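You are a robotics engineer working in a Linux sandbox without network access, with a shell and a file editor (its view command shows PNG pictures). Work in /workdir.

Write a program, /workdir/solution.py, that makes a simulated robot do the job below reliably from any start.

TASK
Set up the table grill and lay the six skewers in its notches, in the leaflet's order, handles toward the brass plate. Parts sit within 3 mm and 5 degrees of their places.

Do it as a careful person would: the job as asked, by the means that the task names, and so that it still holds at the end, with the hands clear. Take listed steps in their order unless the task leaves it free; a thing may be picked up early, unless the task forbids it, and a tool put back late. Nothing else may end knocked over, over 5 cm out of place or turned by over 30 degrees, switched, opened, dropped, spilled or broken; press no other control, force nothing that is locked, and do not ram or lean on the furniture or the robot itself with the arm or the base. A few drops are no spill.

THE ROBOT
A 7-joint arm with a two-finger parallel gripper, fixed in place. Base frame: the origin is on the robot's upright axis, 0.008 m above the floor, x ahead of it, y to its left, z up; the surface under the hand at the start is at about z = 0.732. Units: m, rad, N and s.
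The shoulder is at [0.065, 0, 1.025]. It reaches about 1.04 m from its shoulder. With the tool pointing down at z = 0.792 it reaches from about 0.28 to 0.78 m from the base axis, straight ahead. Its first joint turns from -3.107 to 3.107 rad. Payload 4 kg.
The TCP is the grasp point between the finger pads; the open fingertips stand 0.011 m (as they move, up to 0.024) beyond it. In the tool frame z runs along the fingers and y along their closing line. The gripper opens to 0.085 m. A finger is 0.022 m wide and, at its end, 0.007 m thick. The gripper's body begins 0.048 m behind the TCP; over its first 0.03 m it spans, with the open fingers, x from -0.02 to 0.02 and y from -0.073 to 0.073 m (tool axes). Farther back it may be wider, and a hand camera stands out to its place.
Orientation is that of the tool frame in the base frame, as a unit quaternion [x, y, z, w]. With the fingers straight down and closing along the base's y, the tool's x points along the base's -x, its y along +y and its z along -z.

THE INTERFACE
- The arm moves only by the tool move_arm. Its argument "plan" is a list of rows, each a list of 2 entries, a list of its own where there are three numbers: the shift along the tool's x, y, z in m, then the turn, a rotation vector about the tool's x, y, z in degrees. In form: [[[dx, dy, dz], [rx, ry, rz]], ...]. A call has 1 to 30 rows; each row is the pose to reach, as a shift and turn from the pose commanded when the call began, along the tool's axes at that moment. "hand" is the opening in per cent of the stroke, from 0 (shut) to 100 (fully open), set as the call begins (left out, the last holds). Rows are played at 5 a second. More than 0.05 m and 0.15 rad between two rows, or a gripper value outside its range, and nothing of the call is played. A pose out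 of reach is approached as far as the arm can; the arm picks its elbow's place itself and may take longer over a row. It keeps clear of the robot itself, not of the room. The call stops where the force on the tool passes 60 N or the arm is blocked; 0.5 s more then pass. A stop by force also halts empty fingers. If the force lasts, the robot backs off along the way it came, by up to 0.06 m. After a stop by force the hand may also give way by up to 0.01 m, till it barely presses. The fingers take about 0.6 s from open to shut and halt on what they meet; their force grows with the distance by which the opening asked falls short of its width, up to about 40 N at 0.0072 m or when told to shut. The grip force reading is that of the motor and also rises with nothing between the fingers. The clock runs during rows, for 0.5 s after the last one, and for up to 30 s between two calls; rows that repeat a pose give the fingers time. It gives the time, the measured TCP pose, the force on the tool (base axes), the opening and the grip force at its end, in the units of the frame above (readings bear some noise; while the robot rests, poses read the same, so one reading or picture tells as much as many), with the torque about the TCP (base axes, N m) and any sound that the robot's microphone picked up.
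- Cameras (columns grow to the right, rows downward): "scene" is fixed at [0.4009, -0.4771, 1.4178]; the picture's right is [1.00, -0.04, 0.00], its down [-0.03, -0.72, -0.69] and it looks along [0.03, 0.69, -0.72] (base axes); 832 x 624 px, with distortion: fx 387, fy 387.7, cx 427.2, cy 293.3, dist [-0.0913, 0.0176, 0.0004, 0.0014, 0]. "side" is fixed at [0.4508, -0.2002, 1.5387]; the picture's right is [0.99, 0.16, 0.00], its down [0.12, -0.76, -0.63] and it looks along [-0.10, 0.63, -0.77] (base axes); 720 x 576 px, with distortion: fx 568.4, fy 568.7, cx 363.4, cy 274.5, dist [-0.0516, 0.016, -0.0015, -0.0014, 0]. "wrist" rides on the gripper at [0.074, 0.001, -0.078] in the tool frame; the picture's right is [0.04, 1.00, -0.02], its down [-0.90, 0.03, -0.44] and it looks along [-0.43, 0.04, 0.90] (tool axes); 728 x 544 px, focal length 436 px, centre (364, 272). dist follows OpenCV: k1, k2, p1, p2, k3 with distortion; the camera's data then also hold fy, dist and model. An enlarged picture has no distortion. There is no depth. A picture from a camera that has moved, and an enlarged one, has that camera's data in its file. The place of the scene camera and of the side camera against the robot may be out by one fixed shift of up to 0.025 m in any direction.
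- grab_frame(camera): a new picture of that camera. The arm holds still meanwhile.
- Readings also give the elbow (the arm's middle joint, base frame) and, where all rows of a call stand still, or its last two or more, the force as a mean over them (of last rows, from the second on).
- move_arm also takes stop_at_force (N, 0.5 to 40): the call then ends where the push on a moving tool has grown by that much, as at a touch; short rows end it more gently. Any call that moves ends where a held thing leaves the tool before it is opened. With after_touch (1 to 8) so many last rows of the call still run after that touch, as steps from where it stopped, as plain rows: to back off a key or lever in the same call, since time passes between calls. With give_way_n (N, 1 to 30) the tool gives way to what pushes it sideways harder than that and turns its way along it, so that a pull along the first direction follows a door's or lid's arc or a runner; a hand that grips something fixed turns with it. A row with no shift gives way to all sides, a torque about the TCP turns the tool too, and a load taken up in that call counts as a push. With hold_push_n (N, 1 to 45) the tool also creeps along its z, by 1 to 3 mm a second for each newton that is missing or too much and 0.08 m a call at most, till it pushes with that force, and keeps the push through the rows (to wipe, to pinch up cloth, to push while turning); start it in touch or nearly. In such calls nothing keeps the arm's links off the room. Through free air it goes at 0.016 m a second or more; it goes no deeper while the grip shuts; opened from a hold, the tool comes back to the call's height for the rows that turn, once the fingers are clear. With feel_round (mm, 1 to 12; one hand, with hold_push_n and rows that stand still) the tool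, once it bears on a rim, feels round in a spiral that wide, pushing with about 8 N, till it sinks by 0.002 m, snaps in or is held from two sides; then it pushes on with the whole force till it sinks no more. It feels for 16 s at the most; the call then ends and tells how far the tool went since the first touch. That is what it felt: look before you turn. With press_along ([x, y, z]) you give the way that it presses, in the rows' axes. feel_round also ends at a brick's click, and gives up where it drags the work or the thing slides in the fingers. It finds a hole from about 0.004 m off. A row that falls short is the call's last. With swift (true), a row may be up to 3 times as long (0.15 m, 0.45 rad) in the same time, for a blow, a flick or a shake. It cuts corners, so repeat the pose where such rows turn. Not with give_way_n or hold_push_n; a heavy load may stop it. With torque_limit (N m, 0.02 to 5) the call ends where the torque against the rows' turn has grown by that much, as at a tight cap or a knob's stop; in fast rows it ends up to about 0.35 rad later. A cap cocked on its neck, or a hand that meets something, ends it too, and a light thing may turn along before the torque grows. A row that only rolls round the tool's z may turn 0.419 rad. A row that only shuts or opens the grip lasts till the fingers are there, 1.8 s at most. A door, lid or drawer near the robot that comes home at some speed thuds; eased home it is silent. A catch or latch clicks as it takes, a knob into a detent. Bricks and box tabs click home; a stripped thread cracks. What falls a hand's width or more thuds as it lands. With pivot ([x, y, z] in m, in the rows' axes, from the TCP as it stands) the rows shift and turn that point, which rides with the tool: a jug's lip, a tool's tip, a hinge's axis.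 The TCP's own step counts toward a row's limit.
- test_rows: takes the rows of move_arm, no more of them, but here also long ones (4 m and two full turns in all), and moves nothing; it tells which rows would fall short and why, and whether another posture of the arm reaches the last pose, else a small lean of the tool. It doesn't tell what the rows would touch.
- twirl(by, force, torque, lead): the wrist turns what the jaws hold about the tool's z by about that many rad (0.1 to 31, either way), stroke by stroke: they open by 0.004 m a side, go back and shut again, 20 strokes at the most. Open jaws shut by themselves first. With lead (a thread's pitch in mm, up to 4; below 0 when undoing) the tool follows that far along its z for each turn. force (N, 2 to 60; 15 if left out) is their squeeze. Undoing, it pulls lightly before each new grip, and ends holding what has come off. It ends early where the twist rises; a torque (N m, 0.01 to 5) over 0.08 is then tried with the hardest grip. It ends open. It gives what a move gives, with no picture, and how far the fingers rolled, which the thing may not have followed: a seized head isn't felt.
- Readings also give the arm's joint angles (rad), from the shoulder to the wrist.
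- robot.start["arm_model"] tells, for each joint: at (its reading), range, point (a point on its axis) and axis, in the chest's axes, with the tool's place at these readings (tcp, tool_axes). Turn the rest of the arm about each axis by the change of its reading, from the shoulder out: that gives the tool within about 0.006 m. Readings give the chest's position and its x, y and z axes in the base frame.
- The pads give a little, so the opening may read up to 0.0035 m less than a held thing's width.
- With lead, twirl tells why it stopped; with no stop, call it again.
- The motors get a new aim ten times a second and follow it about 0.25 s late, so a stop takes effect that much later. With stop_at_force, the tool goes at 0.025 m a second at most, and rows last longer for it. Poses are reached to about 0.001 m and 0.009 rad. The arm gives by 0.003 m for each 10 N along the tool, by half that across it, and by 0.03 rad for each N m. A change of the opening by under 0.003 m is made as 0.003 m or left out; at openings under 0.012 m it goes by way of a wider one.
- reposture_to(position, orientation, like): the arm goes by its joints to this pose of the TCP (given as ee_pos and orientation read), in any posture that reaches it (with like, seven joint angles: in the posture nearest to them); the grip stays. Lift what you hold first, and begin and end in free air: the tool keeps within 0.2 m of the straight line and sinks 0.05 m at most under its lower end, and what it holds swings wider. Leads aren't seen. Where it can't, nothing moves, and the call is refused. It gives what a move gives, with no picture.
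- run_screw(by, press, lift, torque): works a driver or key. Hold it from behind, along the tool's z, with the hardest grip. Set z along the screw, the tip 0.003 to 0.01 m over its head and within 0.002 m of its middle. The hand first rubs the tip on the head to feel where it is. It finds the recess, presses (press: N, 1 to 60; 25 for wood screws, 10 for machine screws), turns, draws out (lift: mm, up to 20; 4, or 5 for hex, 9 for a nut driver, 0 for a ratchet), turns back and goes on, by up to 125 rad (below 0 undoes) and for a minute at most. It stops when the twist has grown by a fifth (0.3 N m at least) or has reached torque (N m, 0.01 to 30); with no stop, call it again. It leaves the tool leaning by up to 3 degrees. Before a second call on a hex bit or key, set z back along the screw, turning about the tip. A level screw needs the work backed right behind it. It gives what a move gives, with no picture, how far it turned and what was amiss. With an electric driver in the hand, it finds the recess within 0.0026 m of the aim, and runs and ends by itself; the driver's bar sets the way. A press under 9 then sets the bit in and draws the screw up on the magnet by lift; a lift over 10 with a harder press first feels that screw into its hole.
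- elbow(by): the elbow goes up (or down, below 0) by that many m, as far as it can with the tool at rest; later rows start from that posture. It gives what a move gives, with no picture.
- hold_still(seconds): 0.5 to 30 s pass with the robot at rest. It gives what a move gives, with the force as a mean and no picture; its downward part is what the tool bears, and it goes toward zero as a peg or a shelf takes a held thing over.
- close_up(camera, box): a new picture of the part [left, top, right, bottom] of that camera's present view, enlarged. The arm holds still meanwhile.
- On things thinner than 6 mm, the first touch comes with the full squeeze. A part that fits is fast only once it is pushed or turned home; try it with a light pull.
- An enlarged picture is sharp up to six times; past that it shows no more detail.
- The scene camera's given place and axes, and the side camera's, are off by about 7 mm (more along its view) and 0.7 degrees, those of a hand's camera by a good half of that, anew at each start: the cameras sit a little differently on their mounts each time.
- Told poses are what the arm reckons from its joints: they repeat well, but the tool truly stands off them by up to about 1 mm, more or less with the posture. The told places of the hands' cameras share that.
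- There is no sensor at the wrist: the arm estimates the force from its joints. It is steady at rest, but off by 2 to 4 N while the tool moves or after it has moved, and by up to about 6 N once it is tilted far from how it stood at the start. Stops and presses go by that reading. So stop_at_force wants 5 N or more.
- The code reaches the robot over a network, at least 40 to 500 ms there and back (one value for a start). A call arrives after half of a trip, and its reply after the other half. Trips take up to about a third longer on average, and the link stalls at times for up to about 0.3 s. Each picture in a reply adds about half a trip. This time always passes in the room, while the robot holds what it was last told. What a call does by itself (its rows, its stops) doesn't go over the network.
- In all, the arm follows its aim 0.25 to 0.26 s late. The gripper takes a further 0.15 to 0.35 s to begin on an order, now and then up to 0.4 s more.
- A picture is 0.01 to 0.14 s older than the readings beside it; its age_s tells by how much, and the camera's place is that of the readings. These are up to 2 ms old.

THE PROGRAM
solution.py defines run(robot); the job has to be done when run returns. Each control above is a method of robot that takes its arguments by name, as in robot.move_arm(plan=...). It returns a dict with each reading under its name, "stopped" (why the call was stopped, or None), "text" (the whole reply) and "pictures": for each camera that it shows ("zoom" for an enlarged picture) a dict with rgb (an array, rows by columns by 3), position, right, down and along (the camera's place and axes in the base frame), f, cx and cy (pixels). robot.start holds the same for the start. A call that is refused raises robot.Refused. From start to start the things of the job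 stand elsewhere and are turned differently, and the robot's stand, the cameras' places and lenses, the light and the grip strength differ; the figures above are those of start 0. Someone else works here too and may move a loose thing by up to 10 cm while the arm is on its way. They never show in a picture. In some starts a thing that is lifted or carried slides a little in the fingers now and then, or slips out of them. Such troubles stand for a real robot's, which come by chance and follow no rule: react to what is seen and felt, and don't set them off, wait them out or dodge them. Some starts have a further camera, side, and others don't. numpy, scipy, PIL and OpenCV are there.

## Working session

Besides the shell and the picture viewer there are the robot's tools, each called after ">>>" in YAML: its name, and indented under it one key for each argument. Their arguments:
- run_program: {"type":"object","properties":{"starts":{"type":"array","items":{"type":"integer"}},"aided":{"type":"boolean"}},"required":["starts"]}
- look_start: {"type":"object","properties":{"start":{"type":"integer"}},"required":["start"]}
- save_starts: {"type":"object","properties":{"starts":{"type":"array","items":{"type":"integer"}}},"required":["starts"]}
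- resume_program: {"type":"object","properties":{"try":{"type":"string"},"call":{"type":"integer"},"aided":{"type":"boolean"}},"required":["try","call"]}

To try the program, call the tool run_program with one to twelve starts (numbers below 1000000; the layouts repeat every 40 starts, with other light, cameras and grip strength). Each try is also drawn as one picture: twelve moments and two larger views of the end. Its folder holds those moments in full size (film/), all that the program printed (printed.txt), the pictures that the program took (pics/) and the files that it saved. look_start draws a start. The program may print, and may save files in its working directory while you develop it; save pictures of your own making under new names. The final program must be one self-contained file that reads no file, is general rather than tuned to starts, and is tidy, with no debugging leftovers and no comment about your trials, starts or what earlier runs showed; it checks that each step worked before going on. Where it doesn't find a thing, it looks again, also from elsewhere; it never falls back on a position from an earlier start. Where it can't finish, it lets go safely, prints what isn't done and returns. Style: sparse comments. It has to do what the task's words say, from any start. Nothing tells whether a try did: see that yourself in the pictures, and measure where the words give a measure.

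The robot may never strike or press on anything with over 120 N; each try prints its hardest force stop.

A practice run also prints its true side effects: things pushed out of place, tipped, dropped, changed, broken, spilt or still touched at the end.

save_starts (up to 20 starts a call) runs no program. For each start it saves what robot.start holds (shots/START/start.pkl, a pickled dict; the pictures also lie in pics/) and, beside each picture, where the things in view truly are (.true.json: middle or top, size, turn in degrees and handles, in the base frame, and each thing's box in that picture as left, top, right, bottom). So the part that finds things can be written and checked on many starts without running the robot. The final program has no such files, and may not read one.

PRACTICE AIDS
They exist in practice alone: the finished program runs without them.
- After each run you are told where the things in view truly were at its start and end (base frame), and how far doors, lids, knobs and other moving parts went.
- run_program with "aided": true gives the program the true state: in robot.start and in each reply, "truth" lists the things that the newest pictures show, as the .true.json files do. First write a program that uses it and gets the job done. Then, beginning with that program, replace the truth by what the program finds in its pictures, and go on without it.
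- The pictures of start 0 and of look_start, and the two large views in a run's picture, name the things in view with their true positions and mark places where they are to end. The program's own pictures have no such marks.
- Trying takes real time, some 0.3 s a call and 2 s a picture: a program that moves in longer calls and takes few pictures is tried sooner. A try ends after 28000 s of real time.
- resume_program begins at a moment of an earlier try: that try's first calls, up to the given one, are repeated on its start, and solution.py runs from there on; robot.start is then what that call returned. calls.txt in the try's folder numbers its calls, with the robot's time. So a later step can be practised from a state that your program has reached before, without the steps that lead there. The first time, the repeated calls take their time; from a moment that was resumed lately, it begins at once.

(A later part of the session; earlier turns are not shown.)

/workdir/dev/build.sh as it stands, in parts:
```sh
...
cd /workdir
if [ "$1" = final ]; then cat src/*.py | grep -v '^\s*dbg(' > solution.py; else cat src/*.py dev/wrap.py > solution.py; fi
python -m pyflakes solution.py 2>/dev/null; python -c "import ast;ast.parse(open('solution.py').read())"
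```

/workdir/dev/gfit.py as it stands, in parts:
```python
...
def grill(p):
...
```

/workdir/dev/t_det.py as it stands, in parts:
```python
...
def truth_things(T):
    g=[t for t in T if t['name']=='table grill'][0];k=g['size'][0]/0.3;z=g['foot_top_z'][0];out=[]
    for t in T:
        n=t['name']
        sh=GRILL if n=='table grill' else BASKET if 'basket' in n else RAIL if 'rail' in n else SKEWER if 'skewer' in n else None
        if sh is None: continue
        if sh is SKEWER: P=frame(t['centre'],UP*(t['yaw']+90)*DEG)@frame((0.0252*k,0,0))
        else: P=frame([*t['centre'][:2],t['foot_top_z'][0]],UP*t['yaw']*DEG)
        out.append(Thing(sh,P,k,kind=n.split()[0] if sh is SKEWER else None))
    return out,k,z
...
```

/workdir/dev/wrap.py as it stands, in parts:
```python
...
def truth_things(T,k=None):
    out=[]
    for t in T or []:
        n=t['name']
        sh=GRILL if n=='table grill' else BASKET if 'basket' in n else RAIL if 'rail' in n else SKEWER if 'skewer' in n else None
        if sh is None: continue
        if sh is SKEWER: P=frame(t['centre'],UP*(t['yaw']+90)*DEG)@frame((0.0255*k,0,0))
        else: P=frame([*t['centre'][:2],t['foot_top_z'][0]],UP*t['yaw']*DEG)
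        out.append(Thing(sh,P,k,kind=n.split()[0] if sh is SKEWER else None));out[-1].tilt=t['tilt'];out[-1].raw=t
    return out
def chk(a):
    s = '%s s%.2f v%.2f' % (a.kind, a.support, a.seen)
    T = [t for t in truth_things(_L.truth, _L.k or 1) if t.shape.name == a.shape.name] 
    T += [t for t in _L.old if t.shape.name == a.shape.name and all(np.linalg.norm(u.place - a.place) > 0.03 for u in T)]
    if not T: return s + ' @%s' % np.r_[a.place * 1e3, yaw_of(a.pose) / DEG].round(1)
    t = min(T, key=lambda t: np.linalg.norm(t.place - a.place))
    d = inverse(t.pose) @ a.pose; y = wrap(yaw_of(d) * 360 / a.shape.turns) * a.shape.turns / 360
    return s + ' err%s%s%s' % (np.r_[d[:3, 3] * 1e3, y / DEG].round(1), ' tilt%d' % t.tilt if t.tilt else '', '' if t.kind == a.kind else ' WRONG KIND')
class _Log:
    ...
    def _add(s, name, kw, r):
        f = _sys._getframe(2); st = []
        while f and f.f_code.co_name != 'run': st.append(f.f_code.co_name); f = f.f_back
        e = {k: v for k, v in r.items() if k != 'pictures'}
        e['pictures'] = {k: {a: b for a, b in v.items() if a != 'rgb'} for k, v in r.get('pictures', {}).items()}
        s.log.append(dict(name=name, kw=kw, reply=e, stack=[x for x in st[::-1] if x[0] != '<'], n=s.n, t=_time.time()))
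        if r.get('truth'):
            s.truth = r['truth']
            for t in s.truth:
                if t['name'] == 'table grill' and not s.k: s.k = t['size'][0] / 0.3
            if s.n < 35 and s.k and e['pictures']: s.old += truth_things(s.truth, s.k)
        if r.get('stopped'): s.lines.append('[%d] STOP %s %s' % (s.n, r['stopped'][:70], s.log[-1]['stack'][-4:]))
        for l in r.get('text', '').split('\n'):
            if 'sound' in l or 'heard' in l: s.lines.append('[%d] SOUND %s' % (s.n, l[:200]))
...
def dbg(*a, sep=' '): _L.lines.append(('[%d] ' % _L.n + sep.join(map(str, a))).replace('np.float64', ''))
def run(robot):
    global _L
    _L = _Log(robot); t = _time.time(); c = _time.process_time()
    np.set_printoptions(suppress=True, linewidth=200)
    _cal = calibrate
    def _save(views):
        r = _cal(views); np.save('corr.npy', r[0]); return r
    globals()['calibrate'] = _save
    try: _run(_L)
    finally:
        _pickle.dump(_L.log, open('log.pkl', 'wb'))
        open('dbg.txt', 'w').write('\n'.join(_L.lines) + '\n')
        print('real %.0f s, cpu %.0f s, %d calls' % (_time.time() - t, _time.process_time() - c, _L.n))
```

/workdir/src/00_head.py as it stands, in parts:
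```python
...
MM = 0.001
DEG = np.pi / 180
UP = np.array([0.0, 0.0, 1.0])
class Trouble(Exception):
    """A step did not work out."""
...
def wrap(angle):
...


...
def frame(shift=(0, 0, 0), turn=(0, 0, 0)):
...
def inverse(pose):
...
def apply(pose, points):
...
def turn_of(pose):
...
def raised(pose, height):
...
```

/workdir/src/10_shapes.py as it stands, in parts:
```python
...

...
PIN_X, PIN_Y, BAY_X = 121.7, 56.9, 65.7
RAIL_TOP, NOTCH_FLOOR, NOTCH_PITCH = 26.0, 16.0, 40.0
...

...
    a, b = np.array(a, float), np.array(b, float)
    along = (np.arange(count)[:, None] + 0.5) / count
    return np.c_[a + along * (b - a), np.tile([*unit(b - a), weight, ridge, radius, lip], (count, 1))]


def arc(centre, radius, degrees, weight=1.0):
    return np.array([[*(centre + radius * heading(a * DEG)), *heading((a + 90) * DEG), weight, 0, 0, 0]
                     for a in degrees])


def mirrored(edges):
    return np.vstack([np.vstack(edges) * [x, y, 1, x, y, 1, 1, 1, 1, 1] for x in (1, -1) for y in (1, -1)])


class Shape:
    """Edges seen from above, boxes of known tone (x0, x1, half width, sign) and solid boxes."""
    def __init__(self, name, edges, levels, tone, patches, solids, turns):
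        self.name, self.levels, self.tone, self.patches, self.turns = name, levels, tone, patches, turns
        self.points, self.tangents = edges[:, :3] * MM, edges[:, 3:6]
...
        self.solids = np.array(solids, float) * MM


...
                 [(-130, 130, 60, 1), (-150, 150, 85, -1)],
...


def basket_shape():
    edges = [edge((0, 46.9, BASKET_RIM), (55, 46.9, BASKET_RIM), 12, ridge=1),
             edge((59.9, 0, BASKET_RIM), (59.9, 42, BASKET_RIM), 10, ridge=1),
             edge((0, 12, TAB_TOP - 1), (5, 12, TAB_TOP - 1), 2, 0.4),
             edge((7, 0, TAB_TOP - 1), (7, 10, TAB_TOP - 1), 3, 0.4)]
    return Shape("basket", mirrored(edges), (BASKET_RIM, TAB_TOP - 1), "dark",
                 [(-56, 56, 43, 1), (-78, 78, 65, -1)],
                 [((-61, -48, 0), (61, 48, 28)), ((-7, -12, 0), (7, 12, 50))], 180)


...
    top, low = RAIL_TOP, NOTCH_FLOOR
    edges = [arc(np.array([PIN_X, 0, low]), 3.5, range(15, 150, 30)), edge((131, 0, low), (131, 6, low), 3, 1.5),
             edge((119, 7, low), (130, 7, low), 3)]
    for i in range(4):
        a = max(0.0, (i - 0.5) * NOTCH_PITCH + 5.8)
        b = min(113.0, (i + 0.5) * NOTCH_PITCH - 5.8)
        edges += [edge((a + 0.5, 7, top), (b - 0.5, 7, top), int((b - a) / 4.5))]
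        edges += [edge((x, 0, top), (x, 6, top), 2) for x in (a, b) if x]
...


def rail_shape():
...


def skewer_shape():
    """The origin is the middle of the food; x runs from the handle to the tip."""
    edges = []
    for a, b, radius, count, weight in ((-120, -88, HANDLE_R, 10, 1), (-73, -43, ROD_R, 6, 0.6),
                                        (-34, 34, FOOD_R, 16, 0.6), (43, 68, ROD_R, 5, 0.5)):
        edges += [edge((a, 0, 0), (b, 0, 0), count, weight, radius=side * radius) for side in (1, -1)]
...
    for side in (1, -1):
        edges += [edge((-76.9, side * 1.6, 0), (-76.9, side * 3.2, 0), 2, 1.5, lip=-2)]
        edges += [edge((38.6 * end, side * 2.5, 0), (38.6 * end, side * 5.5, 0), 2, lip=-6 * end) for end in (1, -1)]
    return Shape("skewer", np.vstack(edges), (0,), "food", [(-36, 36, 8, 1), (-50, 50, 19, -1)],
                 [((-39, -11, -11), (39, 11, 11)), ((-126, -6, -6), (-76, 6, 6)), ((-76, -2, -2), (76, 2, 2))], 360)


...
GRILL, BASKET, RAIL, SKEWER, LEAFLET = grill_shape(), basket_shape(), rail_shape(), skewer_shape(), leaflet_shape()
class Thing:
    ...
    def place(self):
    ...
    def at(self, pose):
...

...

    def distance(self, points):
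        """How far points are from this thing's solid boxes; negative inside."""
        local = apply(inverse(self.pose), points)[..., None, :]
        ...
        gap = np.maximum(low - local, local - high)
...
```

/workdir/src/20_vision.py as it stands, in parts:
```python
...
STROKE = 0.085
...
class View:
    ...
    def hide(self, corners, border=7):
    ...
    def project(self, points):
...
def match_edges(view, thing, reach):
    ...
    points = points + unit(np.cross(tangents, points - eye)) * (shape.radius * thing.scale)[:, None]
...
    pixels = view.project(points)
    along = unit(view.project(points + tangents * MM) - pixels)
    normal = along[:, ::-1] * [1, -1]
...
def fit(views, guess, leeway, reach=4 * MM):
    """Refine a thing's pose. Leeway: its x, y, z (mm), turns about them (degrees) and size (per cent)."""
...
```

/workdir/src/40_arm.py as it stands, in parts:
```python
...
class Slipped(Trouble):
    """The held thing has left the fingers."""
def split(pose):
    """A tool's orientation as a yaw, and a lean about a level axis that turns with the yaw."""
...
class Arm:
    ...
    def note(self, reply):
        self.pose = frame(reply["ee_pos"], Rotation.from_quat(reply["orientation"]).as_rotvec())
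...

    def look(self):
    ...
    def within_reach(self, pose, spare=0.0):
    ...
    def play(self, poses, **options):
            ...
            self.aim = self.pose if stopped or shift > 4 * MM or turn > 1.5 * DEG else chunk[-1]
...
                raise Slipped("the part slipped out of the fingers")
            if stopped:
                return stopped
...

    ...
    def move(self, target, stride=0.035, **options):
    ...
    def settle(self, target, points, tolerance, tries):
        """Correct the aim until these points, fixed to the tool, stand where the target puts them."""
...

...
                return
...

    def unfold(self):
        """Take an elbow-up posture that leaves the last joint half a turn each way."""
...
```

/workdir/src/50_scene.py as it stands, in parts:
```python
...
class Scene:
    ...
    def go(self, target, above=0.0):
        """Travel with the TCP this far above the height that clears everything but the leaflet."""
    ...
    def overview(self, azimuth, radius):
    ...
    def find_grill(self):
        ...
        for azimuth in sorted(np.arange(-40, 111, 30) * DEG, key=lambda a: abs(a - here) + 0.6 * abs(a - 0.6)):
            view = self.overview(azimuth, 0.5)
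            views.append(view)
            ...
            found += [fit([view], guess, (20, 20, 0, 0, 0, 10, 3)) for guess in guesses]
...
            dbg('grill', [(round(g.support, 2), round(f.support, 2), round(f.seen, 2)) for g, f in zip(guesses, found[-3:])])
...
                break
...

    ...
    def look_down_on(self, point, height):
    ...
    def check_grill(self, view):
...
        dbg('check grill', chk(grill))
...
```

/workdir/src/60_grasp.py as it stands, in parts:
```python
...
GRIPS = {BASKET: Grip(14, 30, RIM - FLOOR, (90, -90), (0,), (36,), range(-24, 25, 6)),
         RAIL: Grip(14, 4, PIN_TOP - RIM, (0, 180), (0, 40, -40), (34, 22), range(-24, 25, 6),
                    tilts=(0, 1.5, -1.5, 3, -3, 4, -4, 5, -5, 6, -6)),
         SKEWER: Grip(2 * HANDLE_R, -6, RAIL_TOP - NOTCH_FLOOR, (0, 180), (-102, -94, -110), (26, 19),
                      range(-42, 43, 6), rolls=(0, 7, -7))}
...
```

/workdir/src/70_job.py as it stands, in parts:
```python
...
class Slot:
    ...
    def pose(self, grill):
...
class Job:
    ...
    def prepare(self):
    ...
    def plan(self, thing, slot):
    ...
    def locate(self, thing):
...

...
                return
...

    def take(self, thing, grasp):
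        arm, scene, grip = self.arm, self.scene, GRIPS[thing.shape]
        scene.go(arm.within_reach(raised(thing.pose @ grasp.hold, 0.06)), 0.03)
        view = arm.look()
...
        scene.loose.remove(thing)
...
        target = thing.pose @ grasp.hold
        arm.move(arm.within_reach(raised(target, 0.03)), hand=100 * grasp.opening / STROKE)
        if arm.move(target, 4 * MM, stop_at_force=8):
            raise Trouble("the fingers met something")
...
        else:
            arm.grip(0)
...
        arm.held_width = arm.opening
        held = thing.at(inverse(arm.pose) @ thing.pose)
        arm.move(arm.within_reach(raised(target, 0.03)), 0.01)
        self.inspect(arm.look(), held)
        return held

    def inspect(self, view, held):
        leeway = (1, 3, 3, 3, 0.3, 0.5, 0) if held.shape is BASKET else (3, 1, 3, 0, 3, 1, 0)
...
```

View /workdir/view/a.jpg

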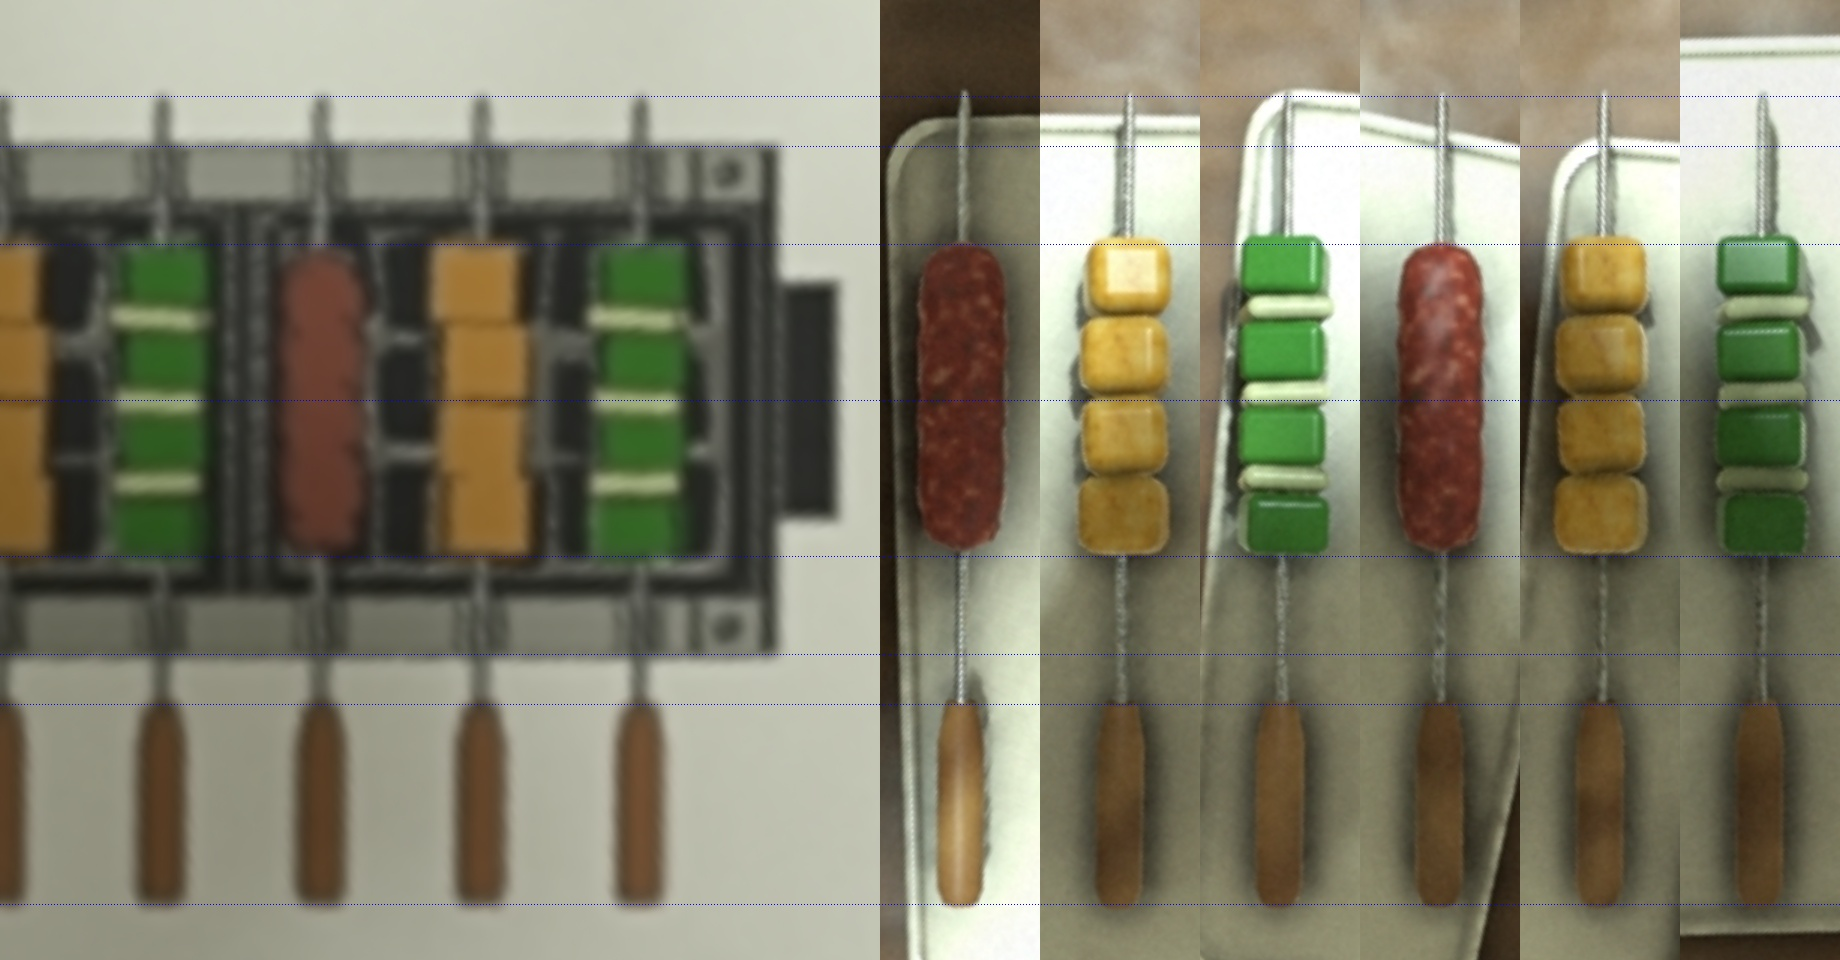

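```bash
cd /workdir && python - <<'E'
s=open('src/10_shapes.py').read()
s=s.replace("RIM, FLOOR, PIN_TOP = 75.0, 28.0, 86.5","RIM, FLOOR, PIN_TOP = 74.7, 26.0, 86.2")
s=s.replace('''def edge(a, b, count, weight=1.0, ridge=0, radius=0.0):
    """Samples on a straight edge; with a radius, on the outline of a rod round it."""''','''def edge(a, b, count, weight=1.0, ridge=0, radius=0.0, lip=0.0):
    """Samples on a straight edge, on the outline of a rod of some radius, or on the lip of a rod's end."""''')
s=s.replace("weight, ridge, radius], (count, 1))","weight, ridge, radius, lip], (count, 1))")
s=s.replace("weight, 0, 0]\n","weight, 0, 0, 0]\n").replace("[x, y, 1, x, y, 1, 1, 1, 1]","[x, y, 1, x, y, 1, 1, 1, 1, 1]")
s=s.replace('''        self.weights, self.ridge, self.radius = edges[:, 6], edges[:, 7] > 0, edges[:, 8] * MM
''','''        self.weights, self.ridge = edges[:, 6], edges[:, 7] > 0
        self.radius, self.lip = edges[:, 8] * MM, edges[:, 9] * MM
''')
a=s.index("def grill_shape():");b=s.index("def basket_shape")
s=s[:a]+'''def grill_shape(rails=()):
    """The grill, with a rail on its rim at each of these y."""
    edges = mirrored([edge((0, 63.5, RIM), (132, 63.5, RIM), 20), edge((134.3, 32, RIM), (134.3, 62, RIM), 8),
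                      edge((134.3, 0, RIM), (134.3, 28, RIM), 4, 0.3), edge((0, 50.1, RIM), (126, 50.1, RIM), 12, 0.5),
                      edge((128.7, 0, RIM), (128.7, 48, RIM), 8, 0.5), edge((149.4, 0, 66), (149.4, 28, 66), 6),
                      edge((140, 29.8, 66), (148, 29.8, 66), 2),
                      arc(np.array([PIN_X, PIN_Y, PIN_TOP - 0.5]), 2.9, range(0, 360, 45), 0.5)])
    for y in rails:
        edges = np.vstack([edges[np.abs(edges[:, 1] - y) > 8], rail_edges() + np.r_[0, y, RIM, np.zeros(7)]])
    return Shape("grill", edges, (RIM, 66, RIM + RAIL_TOP)[:2 + bool(rails)], "dark",
                 [(-130, 130, 60, 1), (-150, 150, 85, -1)],
                 [((-134, -64, 0), (134, 64, FLOOR)), ((-134, 50, 0), (134, 64, RIM)), ((-134, -64, 0), (134, -50, RIM)),
                  ((128, -64, 0), (134, 64, RIM)), ((-134, -64, 0), (-128, 64, RIM)),
                  ((134, -30, 55), (150, 30, 67)), ((-150, -30, 55), (-134, 30, 67))], 180)


'''+s[b:]
s=s.replace("def rail_shape():\n","def rail_edges():\n")
s=s.replace('''    return Shape("rail", mirrored(edges), (top, low), "grey", [(-113, 113, 6, 1), (-113, 113, 16, -1)],
                 [((-131, -7, 0), (131, 7, top))], 180)''','''    return mirrored(edges)


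def rail_shape():
    return Shape("rail", rail_edges(), (RAIL_TOP, NOTCH_FLOOR), "grey", [(-113, 113, 6, 1), (-113, 113, 16, -1)],
                 [((-131, -7, 0), (131, 7, RAIL_TOP))], 180)''')
s=s.replace('''    edges += [edge((-126.4, -2.5, 0), (-126.4, 2.5, 0), 4, 1.5)]''','''    edges += [edge((-127, -2.5, 0), (-127, 2.5, 0), 4, 1.5, lip=2.5)]''')
s=s.replace('''edge((-75.6, side * 1.2, 0), (-75.6, side * 3.2, 0), 2, 1.5)''','''edge((-76.9, side * 1.6, 0), (-76.9, side * 3.2, 0), 2, 1.5, lip=-2)''')
s=s.replace('''[edge((x, side * 2.5, 0), (x, side * 5.5, 0), 2) for x in (-38.8, 38.8)]''','''[edge((38.6 * end, side * 2.5, 0), (38.6 * end, side * 5.5, 0), 2, lip=-6 * end) for end in (1, -1)]''')
s=s.replace('''    def distance(self, points):''','''    def boxes(self):
        return [apply(self.pose, np.array(list(itertools.product(*box.T))) * self.scale) for box in self.shape.solids]

    def distance(self, points):''')
open('src/10_shapes.py','w').write(s)

s=open('src/20_vision.py').read()
s=s.replace('''    pixels = view.project(points)
    along = unit''','''    points += np.outer(np.sign((eye - points) @ thing.pose[:3, 0]) * shape.lip * thing.scale, thing.pose[:3, 2])
    pixels = view.project(points)
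    along = unit''')
open('src/20_vision.py','w').write(s)

s=open('src/40_arm.py').read()
s=s.replace('''            if self.held_width and self.opening < self.held_width / 2:
''','''            if self.held_width and (self.opening < self.held_width / 2 or self.squeeze < 0.6):
''')
s=s.replace('''        self.opening, self.joints, self.reply = reply["width"], reply["joint angles"], reply
''','''        self.opening, self.squeeze = reply["width"], reply["gripper_force"]
        self.joints, self.reply = reply["joint angles"], reply
''')
s=s.replace('''    def unfold(self):''','''    def release(self, opening):
        self.held_width = None
        for _ in range(3):
            self.grip(opening)
            if self.opening > opening - 2.5 * MM:
                return
        raise Trouble("the fingers did not open")

    def unfold(self):''')
open('src/40_arm.py','w').write(s)

s=open('src/50_scene.py').read()
s=s.replace("self.overview(azimuth, 0.56)","self.overview(azimuth, 0.5)")
s=s.replace("if self.grill and self.grill.support * self.grill.seen > 0.68:","if self.grill and self.grill.support > 0.78 and self.grill.seen > 0.6:")
s=s.replace("self.grill = max(found, key=lambda t: t.support * t.seen, default=None)","self.grill = max(found, key=lambda t: t.support * min(t.seen, 0.6), default=None)")
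s=s.replace('''        grill = fit([view], self.grill, (3, 3, 0, 0, 0, 1, 0), 2.5 * MM)''','''        grill = fit([view], self.grill, (1, 1, 0, 0, 0, 0.4, 0), 2 * MM)''')
open('src/50_scene.py','w').write(s)

s=open('src/70_job.py').read()
a=s.index("    def take(");b=s.index("def run(robot)")
s=s[:a]+'''    def pinch(self, width, opening):
        """Close with a few newtons only: a hard grip spoils a skewer."""
        for less in (2.7, 3.3, 3.9, 4.6):
            self.arm.grip(width - less * MM)
            dbg('pinch', less, self.arm.opening, self.arm.squeeze)
            if self.arm.squeeze > 4:
                return
            self.arm.release(opening)
        raise Trouble("the fingers closed on nothing")

    def take(self, thing, grasp):
        arm, scene, grip = self.arm, self.scene, GRIPS[thing.shape]
        scene.go(arm.within_reach(raised(thing.pose @ grasp.hold, 0.06)), 0.03)
        view = arm.look()
        closer = fit([view], thing, (1, 1, 0, 0, 0, 0.5, 0), 3 * MM)
        dbg('hover', chk(closer))
        if closer.support < 0.45:
            raise Trouble("moved")
        scene.loose.remove(thing)
        thing = closer
        target = thing.pose @ grasp.hold
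        arm.move(arm.within_reach(raised(target, 0.03)), hand=100 * grasp.opening / STROKE)
        if arm.move(target, 4 * MM, stop_at_force=8):
            raise Trouble("the fingers met something")
        if thing.shape is SKEWER:
            self.pinch(grip.width * MM * thing.scale, grasp.opening)
        else:
            arm.grip(0)
        dbg('width', arm.opening, arm.squeeze, ((inverse(target) @ arm.pose)[:3, 3] * 1e3).round(1))
        arm.held_width = arm.opening
        held = thing.at(inverse(arm.pose) @ thing.pose)
        arm.move(arm.within_reach(raised(target, 0.03)), 0.01)
        self.inspect(arm.look(), held)
        return held

    def inspect(self, view, held):
        leeway = (1, 3, 3, 3, 0.3, 0.5, 0) if held.shape is BASKET else (3, 1, 3, 0, 3, 1, 0)
        seen = fit([view], held.at(view.tool @ held.pose), (0.3, 1, 0.3, 0, 0.2, 1, 0) if held.shape is SKEWER else leeway, 2.5 * MM)
        if seen.support < (0.45 if held.shape is SKEWER else 0.7):
            fits = [fit([view], held.at(raised(view.tool @ held.pose, -drop * MM)), leeway) for drop in range(0, 20, 3)]
            dbg('SLID?', round(seen.support, 2), [round(f.support, 2) for f in fits])
            seen = max(fits + [seen], key=lambda t: t.support)
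        d = inverse(view.tool @ held.pose) @ seen.pose
        dbg('in hand', (d[:3, 3] * 1e3).round(1), (turn_of(d) / DEG).round(1), chk(seen), self.arm.squeeze)
        for box in seen.boxes():
            view.hide(box)
        return seen.at(inverse(view.tool) @ seen.pose)

    def put(self, held, grasp, slot, seat):
        arm, scene, grip = self.arm, self.scene, GRIPS[held.shape]
        entry = grip.entry * MM * scene.scale

        def target(height):
            return arm.within_reach(raised(slot.pose(scene.grill) @ seat @ inverse(held.pose), height))

        hover = target(entry + 0.09)
        if held.shape is RAIL:
            hover[:3, 3] += (scene.grill.place - slot.pose(scene.grill)[:3, 3]) * [1, 1, 0] + 0.07 * hover[:3, 0] * [1, 1, 0]
        scene.go(arm.within_reach(hover), grasp.hold[2, 3])
        view = arm.look()
        held = self.inspect(view, held)
        scene.check_grill(view)
        arm.move(target(entry + 0.05), 0.025)
        arm.move(target(entry + 0.008), 0.015)
        view = arm.look()
        held = self.inspect(view, held)
        arm.move(target(entry + 0.003), 0.006)
        ends = apply(held.pose, [(-0.12, 0, 0), (0.12, 0, 0)])
        arm.settle(target(entry + 0.003), ends, 0.5 * MM, 3)
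        dbg('settled', ((apply(arm.pose, ends) - apply(target(entry + 0.003), ends)) * 1e3).round(1).tolist(), arm.reply['force'], arm.reply['moment'])
        stopped = arm.move(raised(arm.aim, -entry - 0.003), 2.5 * MM, stop_at_force=8)
        dbg('down', bool(stopped), ((apply(arm.pose, ends) - apply(target(0), ends)) * 1e3).round(1).tolist(), arm.reply['force'], arm.reply['moment'])
        self.inspect(arm.look(), held)
        there = held.at(arm.pose @ held.pose)
        arm.release(grasp.opening)
        dbg('released', chk(there))
        arm.move(arm.within_reach(raised(arm.aim, 0.04)), 0.015)
        dbg('risen', chk(there))
        arm.grip(STROKE)

    def fill(self, slot):
        scene = self.scene
        choices = [t for t in scene.loose if t.kind == slot.kind]
        if not choices:
            raise Slipped("none")
        thing = self.locate(min(choices, key=lambda t: self.plan(t, slot)[0]))
        cost, grasp, seat = self.plan(thing, slot)
        dbg('==', slot.name, chk(thing), 'cost %.1f' % cost, round(split(grasp.hold)[0] / DEG), (split(grasp.hold)[1] / DEG).round(), (grasp.hold[:3, 3] * 1e3).round(), round(grasp.opening * 1e3), (turn_of(seat) / DEG).round())
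        held = self.take(thing, grasp)
        self.put(held, grasp, slot, seat)
        view = scene.look_down_on(scene.grill.place, 0.36)
        if slot.shape is RAIL:
            self.rails.append(slot.place[1])
            scene.grill.shape = grill_shape(self.rails)
        scene.check_grill(view)
        slot.part = fit([view], held.at(slot.pose(scene.grill)), (5, 5, 0, 0, 0, 3, 0))
        d = inverse(slot.pose(scene.grill)) @ slot.part.pose
        dbg('placed', (d[:3, 3] * 1e3).round(1), (turn_of(d) / DEG).round(1), chk(slot.part))


def run(robot):
    job = Job(robot)
    job.rails = []
    job.prepare()
    for slot in job.slots:
        for _ in range(2):
            try:
                job.fill(slot)
                break
            except Trouble as trouble:
                dbg('TROUBLE', trouble)
                job.arm.held_width = None
                job.arm.look()
                job.arm.release(0.03)
                job.arm.move(job.arm.within_reach(raised(job.arm.aim, 0.1)))
                job.arm.grip(STROKE)
                job.scene.look_down_on(np.array([*job.arm.pose[:2, 3], job.scene.table]), 0.45)
                if isinstance(trouble, Slipped):
                    break
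'''
open('src/70_job.py','w').write(s)
s=open('dev/wrap.py').read()
s=s.replace("if t.shape is a.shape]","if t.shape.name == a.shape.name]").replace("if t.shape is a.shape and","if t.shape.name == a.shape.name and")
s=s.replace("P=frame(t['centre'],UP*(t['yaw']+90)*DEG)@frame((0.0252*k,0,0))","P=frame(t['centre'],UP*(t['yaw']+90)*DEG)@frame((0.0255*k,0,0))")
s=s.replace("(s.n, r['stopped'],","(s.n, r['stopped'][:70],")
open('dev/wrap.py','w').write(s)
E
sed -i 's/0.0252\*k/0.0255*k/' dev/lib.py; dev/build.sh
```

```text
(no output)
```

>>> run_program:
  starts: [0,17,18,14]
  aided: true

```text
start 0: the program ran to its end; ended at 452 s after 286 calls; force stops 0; side effects: none; picture: runs/010_start0/film.png
truly, at the start (base frame, m): table grill middle [0.366, 0.538, 0.773], turned -21.0 degrees; charcoal basket middle [-0.001, 0.569, 0.756], turned 35.0 degrees; charcoal basket middle [0.541, 0.181, 0.756], turned 139.0 degrees; notched rail middle [0.22, 0.373, 0.744], turned -34.0 degrees; notched rail middle [0.254, 0.421, 0.744], turned -45.0 degrees; mince skewer middle [0.195, 0.693, 0.746], turned -34.0 degrees; chicken skewer middle [0.561, 0.377, 0.746], turned 149.0 degrees; pepper skewer middle [0.091, 0.737, 0.746], turned 139.0 degrees; mince skewer middle [0.643, 0.338, 0.746], turned 142.0 degrees; chicken skewer middle [0.13, 0.7, 0.746], turned 144.0 degrees; pepper skewer middle [0.605, 0.383, 0.746], turned 156.0 degrees; oblong plate middle [0.14, 0.712, 0.735], turned -36.0 degrees
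truly, at the end (base frame, m): table grill middle [0.366, 0.538, 0.773], turned -21.0 degrees; charcoal basket middle [0.425, 0.514, 0.781], turned -21.0 degrees; charcoal basket middle [0.307, 0.561, 0.781], turned 159.0 degrees; notched rail middle [0.346, 0.487, 0.816], turned 159.0 degrees; notched rail middle [0.385, 0.589, 0.816], turned 159.0 degrees; mince skewer middle [0.373, 0.507, 0.82], turned 159.0 degrees; chicken skewer middle [0.304, 0.536, 0.82], turned -21.0 degrees; pepper skewer middle [0.447, 0.483, 0.82], turned -21.0 degrees; mince skewer middle [0.643, 0.338, 0.746], turned 142.0 degrees; chicken skewer middle [0.411, 0.495, 0.82], turned -21.0 degrees; pepper skewer middle [0.339, 0.523, 0.82], turned -21.0 degrees; grill leaflet middle [0.466, 0.807, 0.864], turned -33.0 degrees; oblong plate middle [0.14, 0.712, 0.735], turned -36.0 degrees; oblong plate middle [0.617, 0.374, 0.735], turned -26.0 degrees
real 382 s, cpu 31 s, 285 calls

start 17: the program ran to its end; ended at 388 s after 266 calls; force stops 0; side effects: none; picture: runs/010_start17/film.png
truly, at the start (base frame, m): table grill middle [0.625, 0.379, 0.784], turned -56.0 degrees; charcoal basket middle [0.316, 0.437, 0.766], turned 132.0 degrees; charcoal basket middle [0.608, 0.008, 0.766], turned -57.0 degrees; notched rail middle [0.445, 0.186, 0.755], turned 123.0 degrees; notched rail middle [0.519, 0.298, 0.755], turned 140.0 degrees; mince skewer middle [0.51, 0.542, 0.757], turned -31.0 degrees; chicken skewer middle [0.441, 0.612, 0.757], turned -32.0 degrees; pepper skewer middle [0.496, 0.596, 0.757], turned 141.0 degrees; mince skewer middle [0.81, 0.075, 0.757], turned 129.0 degrees; chicken skewer middle [0.765, 0.09, 0.757], turned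 -47.0 degrees; pepper skewer middle [0.743, 0.125, 0.757], turned -49.0 degrees; oblong plate middle [0.768, 0.096, 0.746], turned -50.0 degrees
truly, at the end (base frame, m): table grill middle [0.625, 0.379, 0.784], turned -56.0 degrees; charcoal basket middle [0.59, 0.43, 0.791], turned 124.0 degrees; charcoal basket middle [0.66, 0.327, 0.791], turned -56.0 degrees; notched rail middle [0.466, 0.203, 0.749], turned 122.0 degrees; notched rail middle [0.67, 0.408, 0.826], turned -56.0 degrees; mince skewer middle [0.51, 0.542, 0.757], turned -31.0 degrees; chicken skewer middle [0.569, 0.41, 0.822], turned -57.0 degrees; pepper skewer middle [0.656, 0.286, 0.82], turned -57.0 degrees; mince skewer middle [0.551, 0.442, 0.82], turned -57.0 degrees; chicken skewer middle [0.634, 0.315, 0.822], turned -56.0 degrees; pepper skewer middle [0.595, 0.382, 0.821], turned -58.0 degrees; grill leaflet middle [0.86, 0.464, 0.875], turned -55.0 degrees; oblong plate middle [0.488, 0.587, 0.746], turned -46.0 degrees; oblong plate middle [0.768, 0.096, 0.746], turned -50.0 degrees
truly, parts that move: white pastry box inner wall turns from 90 (shut) to 0 (open) degrees: 0 at the start, 0 to 0 on the way, 0 at the end
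real 338 s, cpu 28 s, 266 calls

start 18: the program ran to its end; ended at 402 s after 259 calls; force stops 0; side effects: none; picture: runs/010_start18/film.png
truly, at the start (base frame, m): table grill middle [0.734, -0.097, 0.776], turned 81.0 degrees; charcoal basket middle [0.578, 0.186, 0.758], turned 128.0 degrees; charcoal basket middle [0.466, -0.362, 0.758], turned 71.0 degrees; notched rail middle [0.512, -0.041, 0.746], turned 91.0 degrees; notched rail middle [0.586, -0.087, 0.746], turned -91.0 degrees; mince skewer middle [0.772, 0.19, 0.747], turned 82.0 degrees; chicken skewer middle [0.663, -0.337, 0.747], turned -106.0 degrees; pepper skewer middle [0.761, 0.148, 0.747], turned -105.0 degrees; mince skewer middle [0.657, -0.297, 0.747], turned 79.0 degrees; chicken skewer middle [0.766, 0.23, 0.747], turned 82.0 degrees; pepper skewer middle [0.651, -0.396, 0.747], turned -101.0 degrees; oblong plate middle [0.672, -0.347, 0.736], turned -105.0 degrees
truly, at the end (base frame, m): table grill middle [0.734, -0.097, 0.776], turned 81.0 degrees; charcoal basket middle [0.724, -0.161, 0.784], turned 81.0 degrees; charcoal basket middle [0.745, -0.032, 0.784], turned 81.0 degrees; notched rail middle [0.79, -0.106, 0.82], turned -99.0 degrees; notched rail middle [0.678, -0.088, 0.82], turned 81.0 degrees; mince skewer middle [0.763, -0.082, 0.825], turned 81.0 degrees; chicken skewer middle [0.769, -0.042, 0.825], turned 81.0 degrees; pepper skewer middle [0.776, -0.003, 0.825], turned 81.0 degrees; mince skewer middle [0.658, -0.297, 0.747], turned 79.0 degrees; chicken skewer middle [0.75, -0.16, 0.825], turned 81.0 degrees; pepper skewer middle [0.757, -0.121, 0.825], turned 81.0 degrees; grill leaflet middle [0.977, -0.209, 0.866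], turned -104.0 degrees; oblong plate middle [0.672, -0.347, 0.736], turned -105.0 degrees; oblong plate middle [0.777, 0.188, 0.736], turned -99.0 degrees
real 357 s, cpu 27 s, 259 calls

start 14: the program crashed; ended at 363 s after 212 calls; force stops 0; side effects: skewer kefta1 is still touched; picture: runs/010_start14/film.png
truly, at the start (base frame, m): table grill middle [0.403, 0.607, 0.781], turned -62.0 degrees; charcoal basket middle [0.082, 0.579, 0.762], turned -44.0 degrees; charcoal basket middle [0.465, 0.264, 0.762], turned -34.0 degrees; notched rail middle [0.24, 0.425, 0.75], turned -55.0 degrees; notched rail middle [0.264, 0.498, 0.75], turned -46.0 degrees; mince skewer middle [0.615, 0.418, 0.752], turned -7.0 degrees; chicken skewer middle [0.548, 0.417, 0.752], turned -6.0 degrees; pepper skewer middle [0.104, 0.771, 0.752], turned 146.0 degrees; mince skewer middle [0.156, 0.752, 0.752], turned 134.0 degrees; chicken skewer middle [0.659, 0.433, 0.752], turned 179.0 degrees; pepper skewer middle [0.172, 0.71, 0.752], turned 131.0 degrees
truly, at the end (base frame, m): table grill middle [0.403, 0.607, 0.781], turned -62.0 degrees; charcoal basket middle [0.435, 0.549, 0.789], turned -62.0 degrees; charcoal basket middle [0.373, 0.665, 0.789], turned -62.0 degrees; notched rail middle [0.454, 0.634, 0.826], turned -62.0 degrees; notched rail middle [0.353, 0.58, 0.826], turned -62.0 degrees; mince skewer middle [0.334, 0.684, 0.83], turned -62.0 degrees; chicken skewer middle [0.354, 0.649, 0.83], turned -62.0 degrees; pepper skewer middle [0.104, 0.771, 0.752], turned 146.0 degrees; mince skewer middle [0.289, 0.603, 0.898], turned -9.0 degrees; chicken skewer middle [0.659, 0.433, 0.752], turned 179.0 degrees; pepper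 skewer middle [0.372, 0.612, 0.83], turned -62.0 degrees; oblong plate middle [0.148, 0.759, 0.74], turned -36.0 degrees; oblong plate middle [0.607, 0.426, 0.74], turned -14.0 degrees; grill leaflet middle [0.605, 0.753, 0.87], turned -36.0 degrees
real 311 s, cpu 26 s, 210 calls
Traceback (most recent call last):
  File "solution.py", line 1116, in run
    try: _run(_L)
         ~~~~^^^^
  File "solution.py", line 1047, in run
    job.fill(slot)
    ~~~~~~~~^^^^^^
  File "solution.py", line 1029, in fill
    self.put(held, grasp, slot, seat)
    ~~~~~~~~^^^^^^^^^^^^^^^^^^^^^^^^^
  File "solution.py", line 998, in put
    scene.go(arm.within_reach(hover), grasp.hold[2, 3])
    ~~~~~~~~^^^^^^^^^^^^^^^^^^^^^^^^^^^^^^^^^^^^^^^^^^^
  File "solution.py", line 716, in go
    if self.arm.travel(target, self.table + CLEAR + above, max(radius, 0.36)):
       ~~~~~~~~~~~~~~~^^^^^^^^^^^^^^^^^^^^^^^^^^^^^^^^^^^^^^^^^^^^^^^^^^^^^^^
  File "solution.py", line 634, in travel
    return self.play(poses[1:])
           ~~~~~~~~~^^^^^^^^^^^
  File "solution.py", line 586, in play
    self.note(self.robot.move_arm(plan=[[s[:3, 3].tolist(), (turn_of(s) / DEG).tolist()] for s in steps],
              ~~~~~~~~~~~~~~~~~~~^^^^^^^^^^^^^^^^^^^^^^^^^^^^^^^^^^^^^^^^^^^^^^^^^^^^^^^^^^^^^^^^^^^^^^^^
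  File "solution.py", line 1103, in call
    try: r = getattr(s._r, name)(**kw)
             ~~~~~~~~~~~~~~~~~~~^^^^^^
Refused: row 1 steps farther than a row can; nothing moved
```

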